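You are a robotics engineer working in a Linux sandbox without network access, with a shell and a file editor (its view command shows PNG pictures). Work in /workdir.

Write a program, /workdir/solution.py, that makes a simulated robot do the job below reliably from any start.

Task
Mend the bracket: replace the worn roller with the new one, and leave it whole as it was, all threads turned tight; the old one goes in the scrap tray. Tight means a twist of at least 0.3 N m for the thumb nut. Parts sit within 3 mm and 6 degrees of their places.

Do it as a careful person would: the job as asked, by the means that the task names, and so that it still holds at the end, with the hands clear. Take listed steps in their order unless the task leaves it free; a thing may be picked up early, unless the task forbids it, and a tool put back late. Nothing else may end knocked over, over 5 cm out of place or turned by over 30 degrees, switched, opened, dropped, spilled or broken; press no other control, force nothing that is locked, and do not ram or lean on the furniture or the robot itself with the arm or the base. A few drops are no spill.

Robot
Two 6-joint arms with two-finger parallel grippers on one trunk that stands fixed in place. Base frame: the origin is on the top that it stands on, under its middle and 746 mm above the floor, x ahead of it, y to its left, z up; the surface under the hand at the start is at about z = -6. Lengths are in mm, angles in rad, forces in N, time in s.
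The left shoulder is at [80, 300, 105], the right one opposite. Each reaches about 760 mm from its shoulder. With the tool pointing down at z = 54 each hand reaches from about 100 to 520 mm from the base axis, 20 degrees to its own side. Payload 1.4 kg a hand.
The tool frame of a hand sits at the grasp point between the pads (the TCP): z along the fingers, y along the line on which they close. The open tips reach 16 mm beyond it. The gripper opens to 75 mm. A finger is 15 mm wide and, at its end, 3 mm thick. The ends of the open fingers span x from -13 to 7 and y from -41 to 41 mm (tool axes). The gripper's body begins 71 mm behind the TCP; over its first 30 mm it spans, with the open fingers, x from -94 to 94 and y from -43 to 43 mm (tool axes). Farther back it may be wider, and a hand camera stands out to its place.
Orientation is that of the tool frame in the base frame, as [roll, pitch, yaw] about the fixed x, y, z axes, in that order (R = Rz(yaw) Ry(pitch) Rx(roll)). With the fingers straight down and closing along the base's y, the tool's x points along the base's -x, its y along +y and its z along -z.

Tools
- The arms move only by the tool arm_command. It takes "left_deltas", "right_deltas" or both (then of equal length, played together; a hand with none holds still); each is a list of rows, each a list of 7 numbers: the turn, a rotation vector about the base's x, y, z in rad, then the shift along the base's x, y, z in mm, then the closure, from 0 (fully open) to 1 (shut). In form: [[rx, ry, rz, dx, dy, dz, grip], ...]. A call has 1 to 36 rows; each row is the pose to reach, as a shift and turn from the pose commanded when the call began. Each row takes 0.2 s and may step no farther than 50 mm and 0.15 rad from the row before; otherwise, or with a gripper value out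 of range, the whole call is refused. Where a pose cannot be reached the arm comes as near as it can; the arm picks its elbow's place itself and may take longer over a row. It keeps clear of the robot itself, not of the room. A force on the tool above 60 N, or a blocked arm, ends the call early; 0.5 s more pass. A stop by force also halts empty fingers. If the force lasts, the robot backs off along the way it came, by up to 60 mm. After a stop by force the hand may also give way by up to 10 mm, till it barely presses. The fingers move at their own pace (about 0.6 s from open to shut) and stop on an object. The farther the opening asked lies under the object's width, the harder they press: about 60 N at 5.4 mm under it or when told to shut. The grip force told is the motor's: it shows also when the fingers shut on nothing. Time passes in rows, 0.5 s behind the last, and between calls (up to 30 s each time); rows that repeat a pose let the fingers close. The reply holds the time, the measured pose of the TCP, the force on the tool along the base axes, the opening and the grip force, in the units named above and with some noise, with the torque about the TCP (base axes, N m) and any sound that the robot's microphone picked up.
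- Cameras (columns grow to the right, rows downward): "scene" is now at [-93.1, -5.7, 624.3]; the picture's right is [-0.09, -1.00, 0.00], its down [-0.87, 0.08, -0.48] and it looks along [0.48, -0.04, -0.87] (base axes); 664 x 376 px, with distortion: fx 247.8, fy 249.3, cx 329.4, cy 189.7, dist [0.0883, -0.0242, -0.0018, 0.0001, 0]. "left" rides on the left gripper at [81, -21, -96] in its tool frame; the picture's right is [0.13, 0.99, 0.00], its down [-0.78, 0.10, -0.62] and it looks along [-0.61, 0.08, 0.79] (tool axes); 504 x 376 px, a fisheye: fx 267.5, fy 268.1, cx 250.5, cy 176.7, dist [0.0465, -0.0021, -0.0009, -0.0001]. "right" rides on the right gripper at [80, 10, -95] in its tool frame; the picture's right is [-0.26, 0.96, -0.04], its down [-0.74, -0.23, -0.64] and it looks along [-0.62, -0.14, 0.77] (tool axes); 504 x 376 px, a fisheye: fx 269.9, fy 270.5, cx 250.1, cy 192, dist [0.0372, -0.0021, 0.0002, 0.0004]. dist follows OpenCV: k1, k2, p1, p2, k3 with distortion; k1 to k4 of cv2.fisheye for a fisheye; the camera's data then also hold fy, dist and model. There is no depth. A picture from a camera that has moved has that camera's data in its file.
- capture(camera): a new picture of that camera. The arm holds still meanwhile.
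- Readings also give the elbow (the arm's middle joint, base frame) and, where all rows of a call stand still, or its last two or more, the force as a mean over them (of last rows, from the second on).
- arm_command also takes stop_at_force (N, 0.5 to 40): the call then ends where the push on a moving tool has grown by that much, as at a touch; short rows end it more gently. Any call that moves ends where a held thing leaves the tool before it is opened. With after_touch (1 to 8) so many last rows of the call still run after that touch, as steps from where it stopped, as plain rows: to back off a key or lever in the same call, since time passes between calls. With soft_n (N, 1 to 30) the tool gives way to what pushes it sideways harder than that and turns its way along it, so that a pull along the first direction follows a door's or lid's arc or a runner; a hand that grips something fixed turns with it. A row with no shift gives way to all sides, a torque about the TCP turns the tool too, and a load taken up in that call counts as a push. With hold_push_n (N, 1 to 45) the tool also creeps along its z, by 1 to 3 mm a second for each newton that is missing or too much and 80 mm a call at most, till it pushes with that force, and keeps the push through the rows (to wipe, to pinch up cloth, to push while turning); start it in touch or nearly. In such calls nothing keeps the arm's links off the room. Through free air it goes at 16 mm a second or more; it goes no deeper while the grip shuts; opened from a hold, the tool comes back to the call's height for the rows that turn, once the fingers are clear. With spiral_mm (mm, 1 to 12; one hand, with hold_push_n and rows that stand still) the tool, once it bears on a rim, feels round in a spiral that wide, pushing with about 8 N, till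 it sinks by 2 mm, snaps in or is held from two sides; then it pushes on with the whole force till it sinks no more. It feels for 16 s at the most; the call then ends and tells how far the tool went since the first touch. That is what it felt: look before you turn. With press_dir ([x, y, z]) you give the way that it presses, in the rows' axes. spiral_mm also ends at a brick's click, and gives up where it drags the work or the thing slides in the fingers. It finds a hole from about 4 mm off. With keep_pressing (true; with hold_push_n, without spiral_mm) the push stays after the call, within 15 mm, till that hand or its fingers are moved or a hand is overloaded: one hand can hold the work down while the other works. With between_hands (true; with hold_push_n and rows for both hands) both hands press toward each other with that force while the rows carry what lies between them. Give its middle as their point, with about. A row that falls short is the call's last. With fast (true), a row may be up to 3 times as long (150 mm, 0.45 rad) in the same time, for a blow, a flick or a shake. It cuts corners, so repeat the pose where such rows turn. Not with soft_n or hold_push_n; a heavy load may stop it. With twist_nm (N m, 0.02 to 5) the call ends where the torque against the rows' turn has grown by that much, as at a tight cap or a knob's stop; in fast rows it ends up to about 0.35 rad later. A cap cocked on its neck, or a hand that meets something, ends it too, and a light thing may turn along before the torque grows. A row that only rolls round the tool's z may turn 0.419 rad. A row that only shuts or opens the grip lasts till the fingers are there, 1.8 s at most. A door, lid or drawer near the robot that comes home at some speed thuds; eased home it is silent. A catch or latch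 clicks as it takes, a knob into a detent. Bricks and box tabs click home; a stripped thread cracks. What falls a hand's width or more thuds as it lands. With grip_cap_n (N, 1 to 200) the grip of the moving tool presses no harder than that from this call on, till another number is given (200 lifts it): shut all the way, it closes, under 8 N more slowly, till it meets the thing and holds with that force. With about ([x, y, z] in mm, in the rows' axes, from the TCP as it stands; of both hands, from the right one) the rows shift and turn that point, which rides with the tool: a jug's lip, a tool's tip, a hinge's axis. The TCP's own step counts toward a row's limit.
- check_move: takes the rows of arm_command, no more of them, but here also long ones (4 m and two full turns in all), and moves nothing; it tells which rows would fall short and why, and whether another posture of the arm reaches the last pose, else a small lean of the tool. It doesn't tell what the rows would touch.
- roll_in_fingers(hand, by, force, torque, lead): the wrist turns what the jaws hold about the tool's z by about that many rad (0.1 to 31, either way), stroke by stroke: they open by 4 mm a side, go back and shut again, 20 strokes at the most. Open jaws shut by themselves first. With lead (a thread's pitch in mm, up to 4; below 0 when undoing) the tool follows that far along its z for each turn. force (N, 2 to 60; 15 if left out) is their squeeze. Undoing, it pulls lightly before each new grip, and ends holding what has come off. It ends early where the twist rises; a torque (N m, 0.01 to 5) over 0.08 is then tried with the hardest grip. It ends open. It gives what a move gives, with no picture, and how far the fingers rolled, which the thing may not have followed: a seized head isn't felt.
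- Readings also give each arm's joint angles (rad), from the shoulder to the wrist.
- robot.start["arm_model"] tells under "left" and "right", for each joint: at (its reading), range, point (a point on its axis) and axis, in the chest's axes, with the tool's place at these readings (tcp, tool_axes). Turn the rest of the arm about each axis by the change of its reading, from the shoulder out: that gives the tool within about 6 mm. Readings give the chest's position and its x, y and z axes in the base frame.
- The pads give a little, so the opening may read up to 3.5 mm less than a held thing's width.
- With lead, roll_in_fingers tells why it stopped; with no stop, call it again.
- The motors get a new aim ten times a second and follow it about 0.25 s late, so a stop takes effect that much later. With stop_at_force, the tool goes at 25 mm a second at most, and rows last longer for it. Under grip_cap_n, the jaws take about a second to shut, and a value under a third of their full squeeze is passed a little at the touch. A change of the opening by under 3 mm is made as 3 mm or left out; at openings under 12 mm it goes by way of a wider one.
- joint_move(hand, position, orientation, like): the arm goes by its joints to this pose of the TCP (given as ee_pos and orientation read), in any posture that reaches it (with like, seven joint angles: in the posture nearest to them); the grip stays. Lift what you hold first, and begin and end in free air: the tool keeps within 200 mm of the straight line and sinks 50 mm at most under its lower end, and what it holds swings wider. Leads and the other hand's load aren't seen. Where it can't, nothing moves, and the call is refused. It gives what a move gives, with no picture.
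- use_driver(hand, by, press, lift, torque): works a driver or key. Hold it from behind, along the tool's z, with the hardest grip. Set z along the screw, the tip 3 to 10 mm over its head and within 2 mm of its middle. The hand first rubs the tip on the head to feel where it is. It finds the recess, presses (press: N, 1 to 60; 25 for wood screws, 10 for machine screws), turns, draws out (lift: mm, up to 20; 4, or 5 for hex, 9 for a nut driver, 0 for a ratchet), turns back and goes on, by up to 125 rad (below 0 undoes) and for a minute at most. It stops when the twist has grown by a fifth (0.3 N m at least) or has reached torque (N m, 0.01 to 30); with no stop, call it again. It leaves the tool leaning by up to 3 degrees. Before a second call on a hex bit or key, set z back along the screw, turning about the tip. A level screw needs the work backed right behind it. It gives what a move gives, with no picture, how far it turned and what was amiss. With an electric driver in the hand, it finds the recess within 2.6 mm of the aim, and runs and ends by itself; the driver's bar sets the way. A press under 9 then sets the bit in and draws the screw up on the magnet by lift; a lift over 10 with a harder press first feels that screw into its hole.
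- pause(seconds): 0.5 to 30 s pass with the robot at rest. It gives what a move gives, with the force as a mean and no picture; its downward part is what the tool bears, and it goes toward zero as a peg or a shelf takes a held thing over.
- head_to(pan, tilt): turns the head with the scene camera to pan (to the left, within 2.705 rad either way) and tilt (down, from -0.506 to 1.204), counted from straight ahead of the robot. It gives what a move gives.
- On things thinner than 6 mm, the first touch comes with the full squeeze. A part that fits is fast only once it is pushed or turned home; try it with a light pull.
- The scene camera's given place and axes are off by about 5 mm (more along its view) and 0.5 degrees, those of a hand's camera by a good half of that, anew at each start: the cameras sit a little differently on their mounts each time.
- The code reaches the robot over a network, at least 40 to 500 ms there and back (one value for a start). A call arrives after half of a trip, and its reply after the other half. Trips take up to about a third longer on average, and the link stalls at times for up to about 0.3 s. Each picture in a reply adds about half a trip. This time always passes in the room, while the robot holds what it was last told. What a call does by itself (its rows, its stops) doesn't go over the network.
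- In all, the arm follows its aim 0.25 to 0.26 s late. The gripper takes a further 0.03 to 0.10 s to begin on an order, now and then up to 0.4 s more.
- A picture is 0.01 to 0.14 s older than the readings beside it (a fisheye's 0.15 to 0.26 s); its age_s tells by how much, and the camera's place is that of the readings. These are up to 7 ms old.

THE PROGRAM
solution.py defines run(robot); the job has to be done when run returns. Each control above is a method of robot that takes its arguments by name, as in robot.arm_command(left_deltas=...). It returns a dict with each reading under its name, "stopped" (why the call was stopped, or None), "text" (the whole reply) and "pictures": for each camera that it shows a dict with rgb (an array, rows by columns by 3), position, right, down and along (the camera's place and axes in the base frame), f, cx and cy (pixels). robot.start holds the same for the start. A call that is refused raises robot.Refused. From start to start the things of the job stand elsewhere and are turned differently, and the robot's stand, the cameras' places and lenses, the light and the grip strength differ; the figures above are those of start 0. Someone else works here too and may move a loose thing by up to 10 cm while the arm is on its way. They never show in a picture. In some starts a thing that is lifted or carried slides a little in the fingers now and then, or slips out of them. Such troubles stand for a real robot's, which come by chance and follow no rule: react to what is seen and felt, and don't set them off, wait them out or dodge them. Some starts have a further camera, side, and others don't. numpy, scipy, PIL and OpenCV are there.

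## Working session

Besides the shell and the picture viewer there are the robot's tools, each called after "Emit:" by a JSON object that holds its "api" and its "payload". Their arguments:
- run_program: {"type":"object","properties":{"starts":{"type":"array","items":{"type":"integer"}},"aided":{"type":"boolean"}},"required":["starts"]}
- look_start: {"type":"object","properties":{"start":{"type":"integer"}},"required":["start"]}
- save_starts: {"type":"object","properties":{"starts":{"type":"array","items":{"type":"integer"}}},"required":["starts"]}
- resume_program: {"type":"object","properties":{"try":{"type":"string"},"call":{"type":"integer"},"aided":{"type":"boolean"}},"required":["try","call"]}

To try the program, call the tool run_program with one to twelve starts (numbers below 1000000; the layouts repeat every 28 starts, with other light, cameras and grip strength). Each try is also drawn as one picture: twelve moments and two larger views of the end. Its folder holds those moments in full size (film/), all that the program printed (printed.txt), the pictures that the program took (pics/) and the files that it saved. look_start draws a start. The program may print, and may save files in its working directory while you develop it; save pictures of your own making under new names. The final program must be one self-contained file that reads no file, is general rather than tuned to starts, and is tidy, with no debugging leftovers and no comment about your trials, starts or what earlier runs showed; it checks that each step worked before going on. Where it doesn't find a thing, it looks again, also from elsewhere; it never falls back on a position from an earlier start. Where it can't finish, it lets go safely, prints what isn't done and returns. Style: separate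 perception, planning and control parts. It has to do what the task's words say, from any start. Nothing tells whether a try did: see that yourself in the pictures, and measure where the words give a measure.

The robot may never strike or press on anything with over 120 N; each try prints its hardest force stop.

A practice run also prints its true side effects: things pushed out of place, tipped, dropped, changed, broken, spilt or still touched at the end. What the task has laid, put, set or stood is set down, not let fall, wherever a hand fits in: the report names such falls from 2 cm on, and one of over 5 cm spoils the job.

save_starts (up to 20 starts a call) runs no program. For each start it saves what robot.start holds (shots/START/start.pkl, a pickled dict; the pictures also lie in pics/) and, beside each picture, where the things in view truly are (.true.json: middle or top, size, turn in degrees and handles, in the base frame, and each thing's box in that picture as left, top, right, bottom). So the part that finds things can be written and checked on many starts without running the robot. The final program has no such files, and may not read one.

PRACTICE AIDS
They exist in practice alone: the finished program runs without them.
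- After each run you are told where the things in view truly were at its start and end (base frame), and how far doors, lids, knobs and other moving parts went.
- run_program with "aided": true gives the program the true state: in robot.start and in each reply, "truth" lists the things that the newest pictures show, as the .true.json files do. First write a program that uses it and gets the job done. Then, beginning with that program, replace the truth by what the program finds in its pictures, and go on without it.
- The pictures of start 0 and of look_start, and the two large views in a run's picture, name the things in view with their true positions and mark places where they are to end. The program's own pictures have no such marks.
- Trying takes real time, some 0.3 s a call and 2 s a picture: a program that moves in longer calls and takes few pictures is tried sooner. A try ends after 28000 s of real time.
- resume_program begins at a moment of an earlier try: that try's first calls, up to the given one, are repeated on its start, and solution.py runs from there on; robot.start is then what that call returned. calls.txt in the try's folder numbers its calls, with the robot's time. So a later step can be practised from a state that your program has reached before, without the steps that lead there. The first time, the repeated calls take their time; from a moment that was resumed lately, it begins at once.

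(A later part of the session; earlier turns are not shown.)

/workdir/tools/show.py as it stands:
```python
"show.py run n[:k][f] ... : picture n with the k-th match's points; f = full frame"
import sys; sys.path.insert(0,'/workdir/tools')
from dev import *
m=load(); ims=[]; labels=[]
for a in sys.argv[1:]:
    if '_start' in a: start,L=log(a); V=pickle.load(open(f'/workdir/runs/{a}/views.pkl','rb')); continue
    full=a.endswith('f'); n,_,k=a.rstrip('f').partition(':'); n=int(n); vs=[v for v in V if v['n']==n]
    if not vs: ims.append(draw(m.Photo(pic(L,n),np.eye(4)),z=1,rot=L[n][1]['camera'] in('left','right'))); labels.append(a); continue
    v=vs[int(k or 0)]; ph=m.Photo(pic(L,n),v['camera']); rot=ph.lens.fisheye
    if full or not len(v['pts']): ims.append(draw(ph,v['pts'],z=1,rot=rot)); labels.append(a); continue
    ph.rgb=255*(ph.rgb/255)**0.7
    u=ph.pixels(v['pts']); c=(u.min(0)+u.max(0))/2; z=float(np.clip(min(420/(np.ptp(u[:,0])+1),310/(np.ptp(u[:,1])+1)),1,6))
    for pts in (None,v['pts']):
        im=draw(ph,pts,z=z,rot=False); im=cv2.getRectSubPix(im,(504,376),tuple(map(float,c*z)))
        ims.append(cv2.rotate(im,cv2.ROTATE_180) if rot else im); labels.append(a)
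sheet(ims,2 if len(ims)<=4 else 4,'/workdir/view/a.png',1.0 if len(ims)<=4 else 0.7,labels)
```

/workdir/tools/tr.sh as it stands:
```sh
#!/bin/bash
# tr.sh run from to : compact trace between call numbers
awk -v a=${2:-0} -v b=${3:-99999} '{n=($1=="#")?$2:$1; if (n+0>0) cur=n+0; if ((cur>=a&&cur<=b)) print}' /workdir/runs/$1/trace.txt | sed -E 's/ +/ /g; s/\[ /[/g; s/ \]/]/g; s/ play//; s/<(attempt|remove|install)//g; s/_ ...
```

```bash
cd /workdir && ERR=1 W=230 tools/tr.sh 018_start77 415 501
```

```text
 415 match [fit<spot] n=66 q=1.00 [3.2 -0.3 -1. 0. 0. -0.]
 415 spot worn roller True [132.7 -3.2 2.2]
 416 [move<pick_up<fetch] l tips [-2.1 -304.7 36.8] err [-1.2 -1.4 -1.1 4.5 -4.8 -5.2] F [0.2 -0.3 0.6] Tz 0.01 o 74.9
 417 [settle<pick_up<fetch] l tips [-3.1 -305.4 35.7] err [-0. -1.2 -0.1 4.1 -0.8 0.8] F [-1.3 -0.4 0.2] Tz -0.01 o 74.9
 418 match [fit<spot] n=66 q=0.98 [-0.4 -0.5 -0.8 0. -0. -0.]
 418 spot worn roller True [133.1 -3.7 1.4]
 419 [move<pick_up<fetch] l tips [-3.5 -304.5 35.3] err [0.3 -0.6 -0.5 -4.9 -0.3 1.8] F [-0.7 1.3 0.4] Tz 0.0 o 70.1
 420 [move<pick_up<fetch] l tips [-3.7 -304.7 16.7] err [0.5 -0.6 -1.2 -4.8 -2.2 1.8] F [-0.4 0. 0.6] Tz -0.02 o 70.1
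 421 [settle<pick_up<fetch] l tips [-3.6 -304. 15.5] err [0. -0.2 -0.1 -4.9 0.7 -0.2] F [0.4 0.3 -0.1] Tz 0.0 o 70.1
 422 [shut<grip<pick_up] l tips [-3.6 -303.5 14.5] err [-0.3 0.2 0.9 -0.1 2. -2.2] F [0.7 -1.4 0.9] Tz 0.02 o 52.1
 423 [move<pick_up<fetch] l tips [-5.4 -304.3 30.5] err [1.4 0.7 5.8 1.4 9.1 -2.3] F [-1.1 2.1 -1.3] Tz 0.04 o 51.8 part [-5.7 -304.7 17.5]
 424 [travel<scrap] l tips [-474.6 -118.9 147.7] err [1.6 3.6 2.9 130.8 -203.5 -3.9] F [-0.7 -0.4 -1.] Tz -0.02 o 51.8 part [-475.8 -116.4 135.]
 426 [move<scrap] l tips [-462.3 -112. 147.8] err [-0.7 2.4 2.9 136.2 -197.8 -3.9] F [-1.2 0.6 -1.4] Tz -0.01 o 51.8 part [-463.5 -109.4 135.1]
 427 [move<set_down<scrap] l tips [-462.5 -110.3 34.5] err [-1.6 1. 1.7 7.1 -13.4 0.] F [-2.8 0.4 -2.2] Tz 0.02 o 51.8 part [-462.3 -110.3 21.5]
 428 match [gauge<set_down] n=40 q=0.74 [-0.1 0.2 18.7 -0. -0.9 0.]
 428 gauge True l tips [-462.3 -109.8 34.7] err [-1.6 0.5 1.6 6.8 -13.3 0.5] F [-2.8 0.4 -2.2] Tz 0.02 o 51.8 part [-461.9 -110.3 41.5]
 429 [move<set_down<scrap] l tips [-463.5 -109.3 21.3] err [-2.6 0.8 -15.6 7.4 -25.6 0.1] F [3.8 0.1 8.8] Tz -0.06 o 51.8 part [-463.1 -109.8 28.1]
 430 [settle<set_down<scrap] l tips [-462.4 -109. 20.9] err [-1.8 0.1 -15.2 5.3 -23.7 2.1] F [1.9 1.1 12.3] Tz -0.05 o 51.8 part [-462. -109.4 27.7]
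 431 [settle<set_down<scrap] l tips [-461.4 -109.4 21.4] err [-0.7 -0. -15.7 -0.5 -10.1 2.3] F [-1.4 1.2 7.6] Tz 0.0 o 51.8 part [-461.1 -109.8 28.2]
 432 [settle<set_down<scrap] l tips [-461.2 -109.2 21.8] err [-0.7 -0.3 -16.1 4.6 -7.8 0.3] F [2.5 0.4 8.6] Tz 0.01 o 51.8 part [-460.9 -109.5 28.7]
While trying to put the worn roller in the scrap tray: something is in the left hand's way
 433 [travel<scrap] l tips [-458.6 -110.9 129.5] err [1.5 -0.9 7.9 11.7 -245.8 -5.] F [0.4 -0.3 -1.2] Tz 0.01 o 51.8 part [-457.9 -112.8 136.1]
 435 [move<scrap] l tips [-457.5 -109.9 131.1] err [1. -0.3 6.3 12.2 -247.7 -1.] F [-1.2 0.7 -0.7] Tz 0.03 o 51.8 part [-456.8 -111.8 137.7]
 436 [move<set_down<scrap] l tips [-457. -108.6 22.9] err [0.3 -1.3 -6.1 3.9 -22.3 -0.6] F [-4.6 0.6 1.4] Tz 0.02 o 51.8 part [-456.9 -109.1 29.7]
 437 match [gauge<set_down] n=39 q=0.74 [-1.5 -0.5 4.8 0.2 -2.7 0.]
 437 gauge True l tips [-457.3 -108.5 23.3] err [0.1 -1. -6.4 3.2 -24.1 -1.5] F [-4.6 0.6 1.4] Tz 0.02 o 51.8 part [-456. -110.2 35.2]
 438 [move<set_down<scrap] l tips [-459.6 -107.3 21.8] err [0.3 -0.1 -21. -2.9 -121.8 0.4] F [3.8 -0.5 9.5] Tz 0.0 o 51.8 part [-458. -109.6 33.7]
 439 [settle<set_down<scrap] l tips [-461. -108.1 20.6] err [0.3 1.3 -19.9 -2.7 -123.9 -4.6] F [1.6 -0.3 9.3] Tz 0.02 o 51.8 part [-459.4 -110.4 32.4]
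 440 [settle<set_down<scrap] l tips [-459.4 -107.3 20.7] err [0.3 -0.3 -19.9 -3.6 -107.9 2.1] F [-2.4 -0.5 9.3] Tz -0.02 o 51.8 part [-457.9 -109.5 32.5]
 441 [settle<set_down<scrap] l tips [-460.3 -107.6 20.7] err [0.2 0.5 -19.9 -3.4 -111.9 0.2] F [2.9 -0.9 11.3] Tz 0.0 o 51.8 part [-458.7 -109.8 32.5]
While trying to put the worn roller in the scrap tray: something is in the left hand's way
 442 [travel<scrap] l tips [-457.4 -110.8 127.5] err [1.7 0.8 9.9 162.9 -122.5 13.8] F [0.6 -0.4 -1.3] Tz 0.02 o 51.8 part [-455. -112.9 139.2]
 443 [settle<travel<scrap] l tips [-458.3 -109.7 136.1] err [1.2 -0. 1.7 177.8 -139.8 12.8] F [3.8 -0.4 0.3] Tz 0.0 o 51.8 part [-455.7 -112.1 147.7]
 445 [move<scrap] l tips [-462. -114. 135.4] err [1.5 -0.2 2.4 170. -134.6 12.] F [-1.1 -0.4 -2.4] Tz 0.01 o 51.8 part [-459.4 -116.2 147.1]
 446 [move<set_down<scrap] l tips [-462.8 -115.1 22.6] err [1.8 1. -10.6 11.2 -4.4 0.2] F [5.2 1.1 4.7] Tz 0.01 o 51.8 part [-461.4 -115.2 34.7]
 447 match [gauge<set_down] n=38 q=0.60 [0.1 0. -0.1 -0.1 -1. 0.]
 447 gauge True l tips [-462.8 -115.2 22.6] err [1.7 1.1 -10.6 12. -3.2 -0.3] F [5.2 1.1 4.7] Tz 0.01 o 51.8 part [-461.4 -115.3 34.7]
 448 [move<set_down<scrap] l tips [-463.1 -115.9 21.2] err [2.4 1.7 -20.4 16.5 -9.4 -0.8] F [-4.2 0.7 6.3] Tz 0.01 o 51.8 part [-461.6 -116. 33.4]
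 449 [settle<set_down<scrap] l tips [-462.1 -114.3 20.2] err [2.9 0.1 -19.4 11.4 -1.6 -1.6] F [-0.3 0.9 10.8] Tz -0.07 o 51.8 part [-460.7 -114.3 32.4]
 450 [settle<set_down<scrap] l tips [-463.3 -115.3 20.4] err [2.1 1.3 -19.6 4.1 1.9 -2.5] F [3.4 0. 10.7] Tz -0.02 o 51.8 part [-461.9 -115.3 32.5]
 451 [settle<set_down<scrap] l tips [-461.6 -114.3 20.2] err [3.4 0. -19.3 0.8 4.9 0.6] F [-2.9 0.6 9.5] Tz 0.01 o 51.8 part [-460.3 -114.2 32.3]
While trying to put the worn roller in the scrap tray: something is in the left hand's way
 452 [travel<scrap] l tips [-463.3 -112.8 126.8] err [-0.5 -1. 10.4 157.2 -131.7 20.8] F [0.3 -0.3 0.4] Tz 0.02 o 51.8 part [-460.7 -114.9 138.5]
 453 [settle<travel<scrap] l tips [-464.3 -113.8 135.5] err [-0.7 0.1 2.1 173.6 -138.4 15.3] F [-1.7 -0.5 -2.] Tz 0.01 o 51.8 part [-461.7 -116.1 147.3]
 455 [move<scrap] l tips [-464.3 -113.4 135.7] err [-0.1 0.9 2. 175.7 -138.4 13.4] F [0. -0.3 -0.6] Tz -0.02 o 51.8 part [-461.6 -115.7 147.4]
 456 [move<set_down<scrap] l tips [-465.5 -111.9 21.2] err [-0.7 -0.4 -9.6 7. -5.6 -1.8] F [2.7 0.7 3.] Tz 0.0 o 51.8 part [-464. -111.9 33.4]
 457 match [gauge<set_down] n=38 q=0.55 [-0.7 -0.1 0.6 0.1 -2.8 0.]
 457 gauge True l tips [-465.8 -112.3 21.2] err [-0.9 -0. -9.5 7.1 -4.1 -2.] F [2.7 0.7 3.] Tz 0.0 o 51.8 part [-463.1 -112.3 34.1]
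 458 [move<set_down<scrap] l tips [-465.6 -112.2 20.2] err [1.2 -0.3 -20.2 10.1 -6.5 -3.9] F [4.2 0.4 11.1] Tz -0.06 o 51.8 part [-463. -112.3 33.1]
 459 [settle<set_down<scrap] l tips [-465.4 -112.2 20.] err [1.4 -0.4 -20. 17.1 -11.1 -2.] F [1.1 1.1 10.9] Tz 0.01 o 51.8 part [-462.7 -112.4 32.9]
 460 [settle<set_down<scrap] l tips [-464.9 -112.5 19.8] err [1.8 -0.2 -19.8 9.8 -4.5 -1.9] F [-2. 1.1 10.3] Tz -0.02 o 51.8 part [-462.3 -112.6 32.8]
 461 [settle<set_down<scrap] l tips [-464.2 -113.3 20.1] err [2.7 0.5 -20. 0.9 5. 0.4] F [-1.4 1. 9.2] Tz 0.04 o 51.8 part [-461.7 -113.2 33.]
While trying to put the worn roller in the scrap tray: something is in the left hand's way
Not done: put the worn roller in the scrap tray; fit the new roller; fit the retaining ring; fit the spacer; fit the axle brace; fit the idler arm; fit the bush; fit the bush; fit the thumb nut; fit the thumb nut; take the hands c
== step 9 lay down what is held call 461 t 810.4 size 0.9431 bracket [378.22 -152.19 -120.51]
== step 10 lay down what is held call 461 t 810.4 size 0.9431 bracket [378.22 -152.19 -120.51]
 463 [travel<lay_aside] l tips [-166.8 -220.1 131.6] err [-1.3 0.9 5.9 6.1 -33.9 -3.9] F [-0.1 -0.3 -1.6] Tz -0.01 o 51.8 part [-167.1 -223.1 144.4]
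 466 [travel<lay_aside] l tips [-65.7 -264.4 133.1] err [-1.2 1.1 4.4 9.7 -36.2 2.6] F [0.9 -0.5 -0.6] Tz -0.02 o 51.8 part [-67. -267.1 145.9]
 469 [travel<lay_aside] l tips [-258. -215.8 135.3] err [-0.4 -0.4 2.4 -1. -39.2 -2.4] F [0. -0.6 -1.] Tz 0.01 o 51.8 part [-257.3 -218.8 148.1]
 472 [travel<lay_aside] l tips [-366.3 -235. 135.7] err [-0.4 -0.2 2. -2.9 -47.9 0.1] F [-1.3 -0.4 -1.1] Tz 0.01 o 51.8 part [-364.6 -237.7 148.5]
 475 [travel<lay_aside] l tips [-3.5 -319.2 135.6] err [-0.4 -0.5 2.1 10.2 -41.9 0.4] F [-0.2 0.6 -0.8] Tz -0.03 o 51.8 part [-5.5 -321.5 148.5]
While trying to lay down what is held: there is no free place for the worn roller
 478 [travel<lay_aside] l tips [-448.6 -298.3 136.] err [-0.4 0.2 1.7 -4.5 -36. -1.1] F [-0.2 0. -1.2] Tz 0.02 o 51.8 part [-446.2 -300.2 148.9]
 481 [travel<lay_aside] l tips [-153.3 -316.5 136.3] err [-0.9 0.2 1.4 5.7 5.1 1.9] F [0.8 0.8 -1.] Tz 0.05 o 51.8 part [-153.9 -318.9 149.2]
 484 [travel<lay_aside] l tips [-281.1 -304. 136.2] err [0.5 -0. 1.6 -3.6 6.4 0.8] F [-0.6 0.1 -0.7] Tz -0.01 o 51.8 part [-280.2 -306.3 149.2]
 487 [travel<lay_aside] l tips [-528.7 -390.3 137.] err [-0.7 0.3 0.8 -4.4 -44.2 1.1] F [-0.3 -1.1 -1.5] Tz -0.01 o 51.8 part [-525.7 -391.2 149.8]
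 # 489 check_move ["left hand would fall short: row 2 (row 2: the arm would meet the robot's body; short by 7.0 mm and 0.0 rad; no clear posture reaches the last pose from here; it does with the tool turned by [0.087, 0.244, 0.035
 # 490 check_move ["left hand would fall short: row 2 (row 2: the arm would meet the robot's body; short by 13.0 mm and 0.0 rad; no clear posture reaches the last pose from here; it does with the tool turned by [-0.017, 0.262, 0.0
 492 [travel<lay_aside] l tips [-88.4 -176.7 137.8] err [0.4 -0.8 0. 7.3 -140. 3.] F [-0.4 1.1 -1.] Tz -0.02 o 51.8 part [-89.7 -180.8 150.3]
 494 [move<set_down<lay_aside] l tips [-88.1 -174.8 12.1] err [-0.9 -0.3 -5.7 6.3 -2.7 2.8] F [0.7 -2. 4.8] Tz -0.03 o 51.8 part [-88.7 -177.3 25.]
 495 match [gauge<set_down] n=48 q=0.63 [-2.7 -0. -18.9 -0. -0.3 -0.]
 495 gauge True l tips [-88.3 -174.3 12.8] err [-1.2 -0. -6.4 4.2 -2.9 1.9] F [0.7 -2. 4.8] Tz -0.03 o 51.8 part [-89.9 -179.5 5.7]
 496 [move<set_down<lay_aside] l tips [-88.2 -173.2 15.3] err [0.1 0.3 -0.8 5.5 -4.7 0.7] F [-2.3 1. -0.6] Tz 0.04 o 51.8 part [-89.8 -178.4 8.3]
 497 [move<set_down<lay_aside] l tips [-87.4 -172.3 12.5] err [-0.3 -0.1 -9.2 5.7 -8.6 0.8] F [1. -1.2 4.9] Tz -0.01 o 51.8 part [-89. -177.5 5.4]
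 498 [move<set_down<lay_aside] l tips [-87.4 -172.4 12.7] err [-0.3 -0.1 -7.4 5.7 -8.6 0.8] F [0.7 -1.1 2.6] Tz -0.01 o 51.8 part [-89. -177.6 5.7]
 499 [open<let_go<release] l tips [-87.8 -173.2 8.8] err [0.2 -0. -3.6 5.1 4.2 0.6] F [0.4 -0.2 0.4] Tz -0.02 o 67.9
 500 [move<set_down<lay_aside] l tips [-88.4 -173.9 49.1] err [0.4 0.2 3.4 6.4 12.3 2.4] F [-0.1 0.3 0.] Tz 0.0 o 67.9
 501 match [fit<spot] n=66 q=1.00 [3.5 0.5 -3. 0. 0. -0.]
 501 spot worn roller True [279. 2.6 2.2]
== step 11 take the hands clear call 501 t 868.4 size 0.9431 bracket [378.22 -152.19 -120.51]
```

View /workdir/runs/018_start77/film.png

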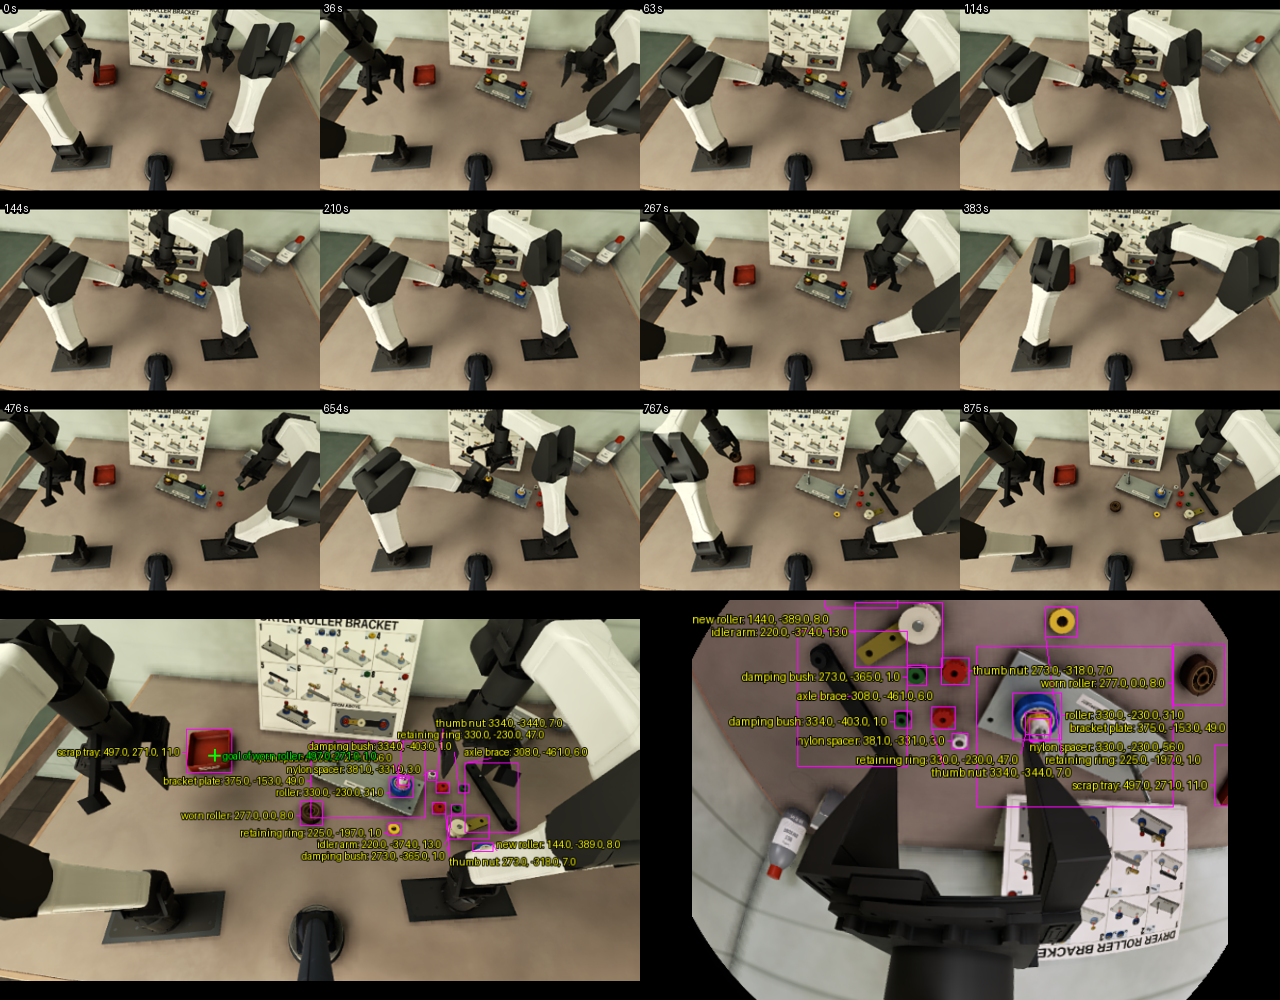

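```bash
cd /workdir && cat src/d_photo.py src/c_parts.py; python tools/show.py 018_start77 428 495
```

```text
# ======================================================================================
# Perception: pictures
# ======================================================================================

class Lens:
    """Maps between points in a camera's frame and its pixels."""

    def __init__(self, picture):
        self.focal = np.array([picture["f"], picture.get("fy", picture["f"])], float)
        self.centre = np.array([picture["cx"], picture["cy"]], float)
        self.fisheye = picture.get("model") == "fisheye"
        self.k = np.r_[picture.get("dist", []), np.zeros(5)][:5]

    def _bend(self, angle):
        return 1 + angle ** 2 * np.polyval(self.k[3::-1], angle ** 2)

    def project(self, points):
        if self.fisheye:
            off = np.hypot(points[..., 0], points[..., 1]) + 1e-9
            angle = np.arctan2(off, points[..., 2])
            flat = points[..., :2] * (angle * self._bend(np.minimum(angle, 1.3)) / off)[..., None]
        else:
            k1, k2, p1, p2, k3 = self.k
            x, y = np.moveaxis(points[..., :2] / np.maximum(points[..., 2:], 1.0), -1, 0)
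            r2 = np.minimum(x * x + y * y, 2.6)
            gain = 1 + r2 * (k1 + r2 * (k2 + r2 * k3)) + 2 * (p1 * y + p2 * x).clip(-0.1, 0.1)
            flat = np.stack([x * gain + p2 * r2, y * gain + p1 * r2], -1)
        return flat * self.focal + self.centre

    def rays(self, pixels):
        flat = (np.asarray(pixels, float) - self.centre) / self.focal
        if self.fisheye:
            angle = off = norm(flat, axis=-1, keepdims=True) + 1e-9
            for _ in range(8):
                angle = off / self._bend(angle)
            return np.concatenate([flat * np.sin(angle) / off, np.cos(angle)], -1)
        rays = np.concatenate([flat, np.ones_like(flat[..., :1])], -1)
        for _ in range(12):
            rays[..., :2] -= 0.8 * (self.project(rays) - pixels) / self.focal
        return rays / norm(rays, axis=-1, keepdims=True)


def stated_pose(picture):
    pose = pose_of(picture["position"])
    axes = np.array([picture["right"], picture["down"], picture["along"]]).T
    pose[:3, :3] = Rotation.from_matrix(axes).as_matrix()
    return pose


class Match:
    """How a model lies on a picture: its offset from the guess, how firmly, and how well."""

    def __init__(self, offset, information, pull, fitting):
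        self.offset, self.information, self.pull = offset, information, pull
        self.count = len(fitting)
        self.quality = fitting.sum() / max(self.count, 12)


class Photo:
    """A picture and the pose of its camera."""

    def __init__(self, picture, camera):
        self.lens, self.camera = Lens(picture), camera
        self.rgb = cv2.GaussianBlur(np.asarray(picture["rgb"], np.float32), (0, 0), 0.5)
        self.blocked = np.ones(self.rgb.shape[:2], np.uint8)
        self.blocked[5:-5, 5:-5] = 0

    def pixels(self, points):
        return self.lens.project(apply(inv(self.camera), points))

    def on_level(self, pixels, height):
        """Where the rays through these pixels cross a level plane."""
        rays = self.lens.rays(pixels) @ self.camera[:3, :3].T
        return self.camera[:3, 3] + rays * (height - self.camera[2, 3]) / np.minimum(rays[..., 2:], -1e-3)

    def block(self, corners, margin=4):
        """Leaves out what a convex piece of the robot covers."""
        share = np.linspace(0, 1, 5)[:, None, None, None]
        points = (corners[:, None] * share + corners[None] * (1 - share)).reshape(-1, 3)
        hull = cv2.convexHull(self.pixels(points).clip(-3000, 3000).round().astype(np.int32))
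        cv2.fillConvexPoly(self.blocked, hull, 1)
        cv2.polylines(self.blocked, [hull], True, 1, 2 * margin)

    def block_balls(self, centres, radii):
        local = apply(inv(self.camera), centres)
        depths = norm(local, axis=1) if self.lens.fisheye else local[:, 2]
        for point, radius, depth in zip(local, radii, depths):
            if point[2] > 0.3 * norm(point):
                centre = tuple(int(c) for c in self.lens.project(point))
                cv2.circle(self.blocked, centre, int(self.lens.focal[0] * radius / depth) + 1, 1, -1)

    @staticmethod
    def pick(image, pixels):
        column, row = np.moveaxis(pixels.round().astype(int), -1, 0)
        return image[row.clip(0, image.shape[0] - 1), column.clip(0, image.shape[1] - 1)]

    def shows(self, points):
        return self.pick(self.blocked, self.pixels(points)) == 0

    def unhidden(self, points, model, size, owners=None, margin=0.8):
        """Which of the points neither the robot nor a solid of the model hides."""
        clear, number = self.shows(points), 0
        for solids, pose in model:
            back = inv(pose)
            eye = apply(back, self.camera[:3, 3]) / size
            local = apply(back, points) / size
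            for solid in solids:
                asked = clear if owners is None else clear & (owners != number)
                if not solid.is_mark:
                    clear[np.flatnonzero(asked)[solid.hides(eye, local[asked], margin)]] = False
                number += 1
        return clear

    def edges(self, model, size, others=()):
        """The model's visible edge points, with their outward normals in the picture and tints."""
        columns = []
        for solids, pose in model:
            eye = apply(inv(pose), self.camera[:3, 3]) / size
            for solid in solids:
                points, tangents, outward, seen = solid.outline(eye)
                seen = seen & (solid.tint is not None)
                tint = EITHER if solid.tint is None else solid.tint
                columns.append((apply(pose, points[seen] * size), tangents[seen] @ pose[:3, :3].T,
                                outward[seen] @ pose[:3, :3].T, np.tile(tint, (seen.sum(), 1)),
                                np.full(seen.sum(), len(columns))))
        points, tangents, outward, tints, owners = (np.concatenate(c) for c in zip(*columns))
        keep = self.unhidden(points, list(model) + list(others), size, owners)
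        points, pixels = points[keep], self.pixels(points[keep])
        normals = self.normals(points, tangents[keep])
        sense = (normals * (self.pixels(points + 0.1 * outward[keep]) - pixels)).sum(1)
        return points, normals * np.sign(sense)[:, None], tints[keep]

    def normals(self, points, tangents):
        way = self.pixels(points + 0.1 * tangents) - self.pixels(points)
        return way[:, ::-1] * [1, -1] / (norm(way, axis=1, keepdims=True) + 1e-12)

    @staticmethod
    def contrast(change, tints):
        return np.where(tints.any(-1), (change * tints).sum(-1), norm(change, axis=-1))

    def snap(self, pixels, normals, tints, reach):
        """The likeliest edge along each normal, and a weight from 0 to 1 for it."""
        steps = np.arange(-reach - 1.5, reach + 1.6, 0.5)
        profile = 0
        for side in (-1, 0, 1):
            line = (pixels + side * normals[:, ::-1] * [1, -1])[:, None] + normals[:, None] * steps[:, None]
            profile = profile + cv2.remap(self.rgb, line.astype(np.float32), None, cv2.INTER_CUBIC,
                                          borderMode=cv2.BORDER_REPLICATE) / 3
        response = self.contrast((profile[:, :-4] - profile[:, 4:]) / 2, tints[:, None])
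        before, peak, after, steps = response[:, :-2], response[:, 1:-1], response[:, 2:], steps[3:-3]
        merit = np.sqrt(np.abs(peak)) * np.exp(-(steps / reach) ** 2)
        merit *= (peak >= before) & (peak > after) & (peak > 3.5)
        best = np.arange(len(pixels)), merit.argmax(1)
        found = merit[best] > 0
        between = 0.25 * (before - after)[best] / np.minimum((before - 2 * peak + after)[best], -1e-6)
        shift = (steps[best[1]] + between) * found
        return pixels + normals * shift[:, None], np.minimum(peak[best] / 12, 1) * found

    def slopes(self, points, frame):
        """How the points' pixels move with the six small motions of the frame."""
        return jacobian(lambda six: self.pixels(apply(frame @ nudge(six) @ inv(frame), points)), np.zeros(6))

    def guesses(self, edges_at, frame, doubt, count):
        """A few offsets within the doubt at which the edges lie on the picture's gradients."""
        rows, columns = np.gradient(cv2.GaussianBlur(self.rgb, (0, 0), 2.0), axis=(0, 1))
        gradient = np.stack([columns, rows], -1) * (self.blocked == 0)[..., None, None]
        points, normals, tints = edges_at(np.eye(4))
        random = np.random.default_rng(0)
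        some = random.permutation(len(points))[:160]
        local, normals, tints = apply(inv(frame), points[some]), normals[some], tints[some]
        root = np.linalg.cholesky(doubt)
        best = np.zeros((1, 6))
        for width, many in ((1.2, 3000), (0.3, 1200), (0.1, 800)):
            offsets = np.vstack([best, best[np.arange(many) % len(best)]
                                 + random.normal(0, width, (many, 6)) @ root.T])
            turned = Rotation.from_rotvec(offsets[:, 3:]).as_matrix() @ local.T
            pixels = self.pixels(apply(frame, turned.transpose(0, 2, 1) + offsets[:, None, :3]))
            change = -(self.pick(gradient, pixels) * normals[:, None].astype(np.float32)).sum(-1)
            order = np.argsort(-self.contrast(change, tints).clip(-3, 8).sum(1))[:20]
            best, pixels = offsets[order], pixels[order]
        kept = [0]
        for k in range(1, len(best)):
            if min(np.abs(pixels[k] - pixels[j]).mean() for j in kept) > 2:
                kept.append(k)
        return list(best[kept[:count]])

    def refine(self, edges_at, frame, doubt, offset, reaches):
        prior = inv(doubt)
        for reach in reaches:
            moved = frame @ nudge(offset)
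            points, normals, tints = edges_at(moved @ inv(frame))
            if len(points) < 6:
                return Match(offset, np.zeros((6, 6)), np.zeros(6), np.zeros(len(points)))
            pixels = self.pixels(points)
            found, trust = self.snap(pixels, normals, tints, reach)
            slopes = (self.slopes(points, moved) * normals[..., None]).sum(1)
            wanted = ((found - pixels) * normals).sum(1) + slopes @ offset
            variance = 0.15 + 0.001 * len(points)  # neighbouring edge points share their errors
            for width in (0.6, 0.4, 0.3, 0.3, 0.3):
                miss = wanted - slopes @ offset
                weighted = slopes.T * trust / (1 + (miss / (width * reach)) ** 2) ** 1.5 / variance
                offset = np.linalg.solve(weighted @ slopes + prior, weighted @ wanted)
        return Match(offset, weighted @ slopes, weighted @ wanted, np.sqrt(trust) * (np.abs(miss) < 1.0))

    def match_edges(self, edges_at, frame, doubt, good):
        """Fits edges whose frame is uncertain by the covariance doubt; searches if the fit is not good."""
        best = self.refine(edges_at, frame, doubt, np.zeros(6), (5, 3, 2, 2))
        if best.quality < good and len(edges_at(np.eye(4))[0]) >= 6:
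            for offset in self.guesses(edges_at, frame, doubt, 3):
                other = self.refine(edges_at, frame, doubt, offset, (6, 4, 3, 2, 2))
                best = max(best, other, key=lambda match: match.quality)
        return best

    def match(self, model, size, doubt, others=(), good=1.0):
        """Fits a model, moved as one piece about the frame of its first member."""
        def edges_at(motion):
            return self.edges([(solids, motion @ pose) for solids, pose in model], size, others)
        return self.match_edges(edges_at, model[0][1], doubt, good)


# ======================================================================================
# Perception: the hand in its own camera
# ======================================================================================

TIP = 16.0
FULL_OPENING = 75.0
# Cross sections of a finger in the tool frame: rear and front x, inner and outer y from its pad, z.
FINGER = np.array([(-7.0, 6.06, -0.09, 2.76, 15.95), (-30.1, 5.93, 1.11, 7.6, -10.77),
                   (-59.7, 6.13, 2.65, 21.65, -45.0), (-76.0, 6.2, 3.0, 29.0, -62.0), (-80.0, 6.2, 3.0, 29.0, -75.0)])
PALM = np.array([(x, y, z) for x in (-90, 8) for y in (-70, 70) for z in (-68, -130)], float)


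def hand_pieces(opening):
    """The corners of convex pieces that cover the gripper, in the tool frame."""
    return [PALM] + [np.array([(x, side * (opening / 2 + y), cut[4]) for cut in cuts for x in cut[:2] for y in cut[2:4]])
                     for side in (1, -1) for cuts in (FINGER[:2], FINGER[1:])]


def finger_outline(opening):
    """Points and tangents on the outline that the open fingers show to their camera."""
    points, tangents = [], []
    for side in (1, -1):
        def corner(cut, x, y):
            return np.array([FINGER[cut, x], side * (opening / 2 + FINGER[cut, y]), FINGER[cut, 4]])
        rear = corner(0, 0, 2)
        chain = [rear + 0.8 * (corner(2, 0, 2) - rear), rear, corner(0, 1, 2), corner(0, 1, 3),
                 corner(1, 1, 3), corner(2, 1, 3)]
        for start, end, count in zip(chain, chain[1:], (24, 4, 1, 12, 20)):
            points += [start + (end - start) * (k + 1) / (count + 1) for k in range(count)]
            tangents += [side * (end - start) / norm(end - start)] * count
    return np.array(points), np.array(tangents)


def find_mount(picture, stated, opening):
    """The camera's true pose in the tool frame, from the fingers' outline, and the fit's quality."""
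    photo = Photo(picture, stated)
    points, tangents = finger_outline(opening)

    def edges_at(motion):
        moved = apply(motion, points)
        return moved, photo.normals(moved, tangents @ motion[:3, :3].T), np.tile(DARK, (len(points), 1))
    match = photo.match_edges(edges_at, stated, spread(2.5, 2.5, 4, 0.004, 0.004, 0.004), 1.1)
    return stated @ inv(nudge(match.offset)), match.quality


class Kind:
    """A sort of part: its solids from its underside up, where the fingertips go and how hard they squeeze."""

    def __init__(self, solids, colour, grip_height, squeeze, grip_x=0.0, holes=(0.0,)):
        self.solids, self.colour, self.squeeze, self.holes = solids, colour, squeeze, holes
        self.grip_point = np.array([grip_x, 0.0, grip_height])
        self.is_round = not solids[0].core.any()
        self.width = 2 * (solids[0].radius + solids[0].core[1])
        self.height = max(solid.profile[-1, 1] for solid in solids)
        rims = [solid.outline(1000 * UP)[0] for solid in solids]
        self.footprint = np.vstack(rims)[::4] * [1, 1, 0]


# The bracket's frame lies on the table under the middle of the plate; the idler sits on the post at -x.
POST_X, PIN_X, PULLEY_X = 95.0, -58.0, -15.9
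PLATE_TOP, SHANK_TOP, PIN_TOP, POST_TOP = 15.45, 67.2, 86.3, 109.0
THREAD_PITCH, THREAD_LENGTH = 1.25, 6.3

POSTS = [Solid(drum(*section), None, (x, 0)) for x in (-POST_X, POST_X)
         for section in ((11, PLATE_TOP, 24), (6, 24, SHANK_TOP), (4, SHANK_TOP, POST_TOP))]
PLATE = [Solid([(0, PLATE_TOP)], EITHER, core=(149.9, 59.9)),
         Solid([(0, PLATE_TOP)], EITHER, (0, -41.9), core=(50.2, 8.2)),
         Solid(drum(1, 0, PLATE_TOP - 0.5), None, core=(149, 59), gap=50),
         *(hole(3.4, PLATE_TOP, LIGHT, (x, y)) for x in (-138.4, 138.4) for y in (-42, 42)), *POSTS]

ROLLER = Kind([Solid(drum(27.75, 0, 24.2, 2), BLUE), hole(21.2, 24.2, BLUE)], BLUE, 14.0, 25)
WORN_ROLLER = Kind([Solid(drum(27.75, 0, 24.2, 2), DARK)], DARK, 14.0, 25)
RING = Kind([Solid(drum(14.65, 0, 8.1), YELLOW, gap=2)], YELLOW, 3.5, 40)
SPACER = Kind([Solid(drum(11.05, 0, 12.1), EITHER, gap=2)], LIGHT, 5.0, 20)
BRACE = Kind([Solid(drum(11.2, 0, 10), DARK, core=(100.7, 3.5)), Solid(drum(12, 10, 18.1), None, (POST_X, 0)),
              Solid(drum(2.8, 10, 17), LIGHT, (PIN_X, 0), gap=1.5)], DARK, 2.5, 50, holes=(-POST_X, POST_X))
IDLER = Kind([Solid(drum(7.3, 0, 8), YELLOW, (-57.5, 0), core=(44.5, 5.55)), hole(3.55, 8, YELLOW, (PIN_X, 0)),
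              hole(4.5, 8, YELLOW, (-POST_X, 0)), Solid(drum(21, 8.9, 31.4), LIGHT, (PULLEY_X, 0)),
              Solid(drum(6.05, 31.4, 32.6), DARK, (PULLEY_X, 0), gap=2)], YELLOW, 3.3, 50, -70.0, (-POST_X, PIN_X))
BUSH = Kind([Solid(drum(11.45, 0, 8.8), GREEN, gap=2)], GREEN, 3.5, 15)
NUT = Kind([Solid(drum(14.55, 5.8, 20, 1), RED, gap=2), hole(3.9, 20, RED), Solid(drum(9, 0, 5.8), None)],
           RED, 9.5, 20)

TRAY_FLOOR, TRAY_HEIGHT = 4.0, 27.0
TRAY = [Solid(drum(12, 0, TRAY_HEIGHT), None, core=(56, 46), gap=20)]

# What sits on a post from the bottom up, each with the height of its underside.
SEATS = {ROLLER: 23.8, WORN_ROLLER: 23.8, RING: 48.4, SPACER: 56.5, BRACE: 69.0, IDLER: 79.0, BUSH: 87.1, NUT: 96.0}
```

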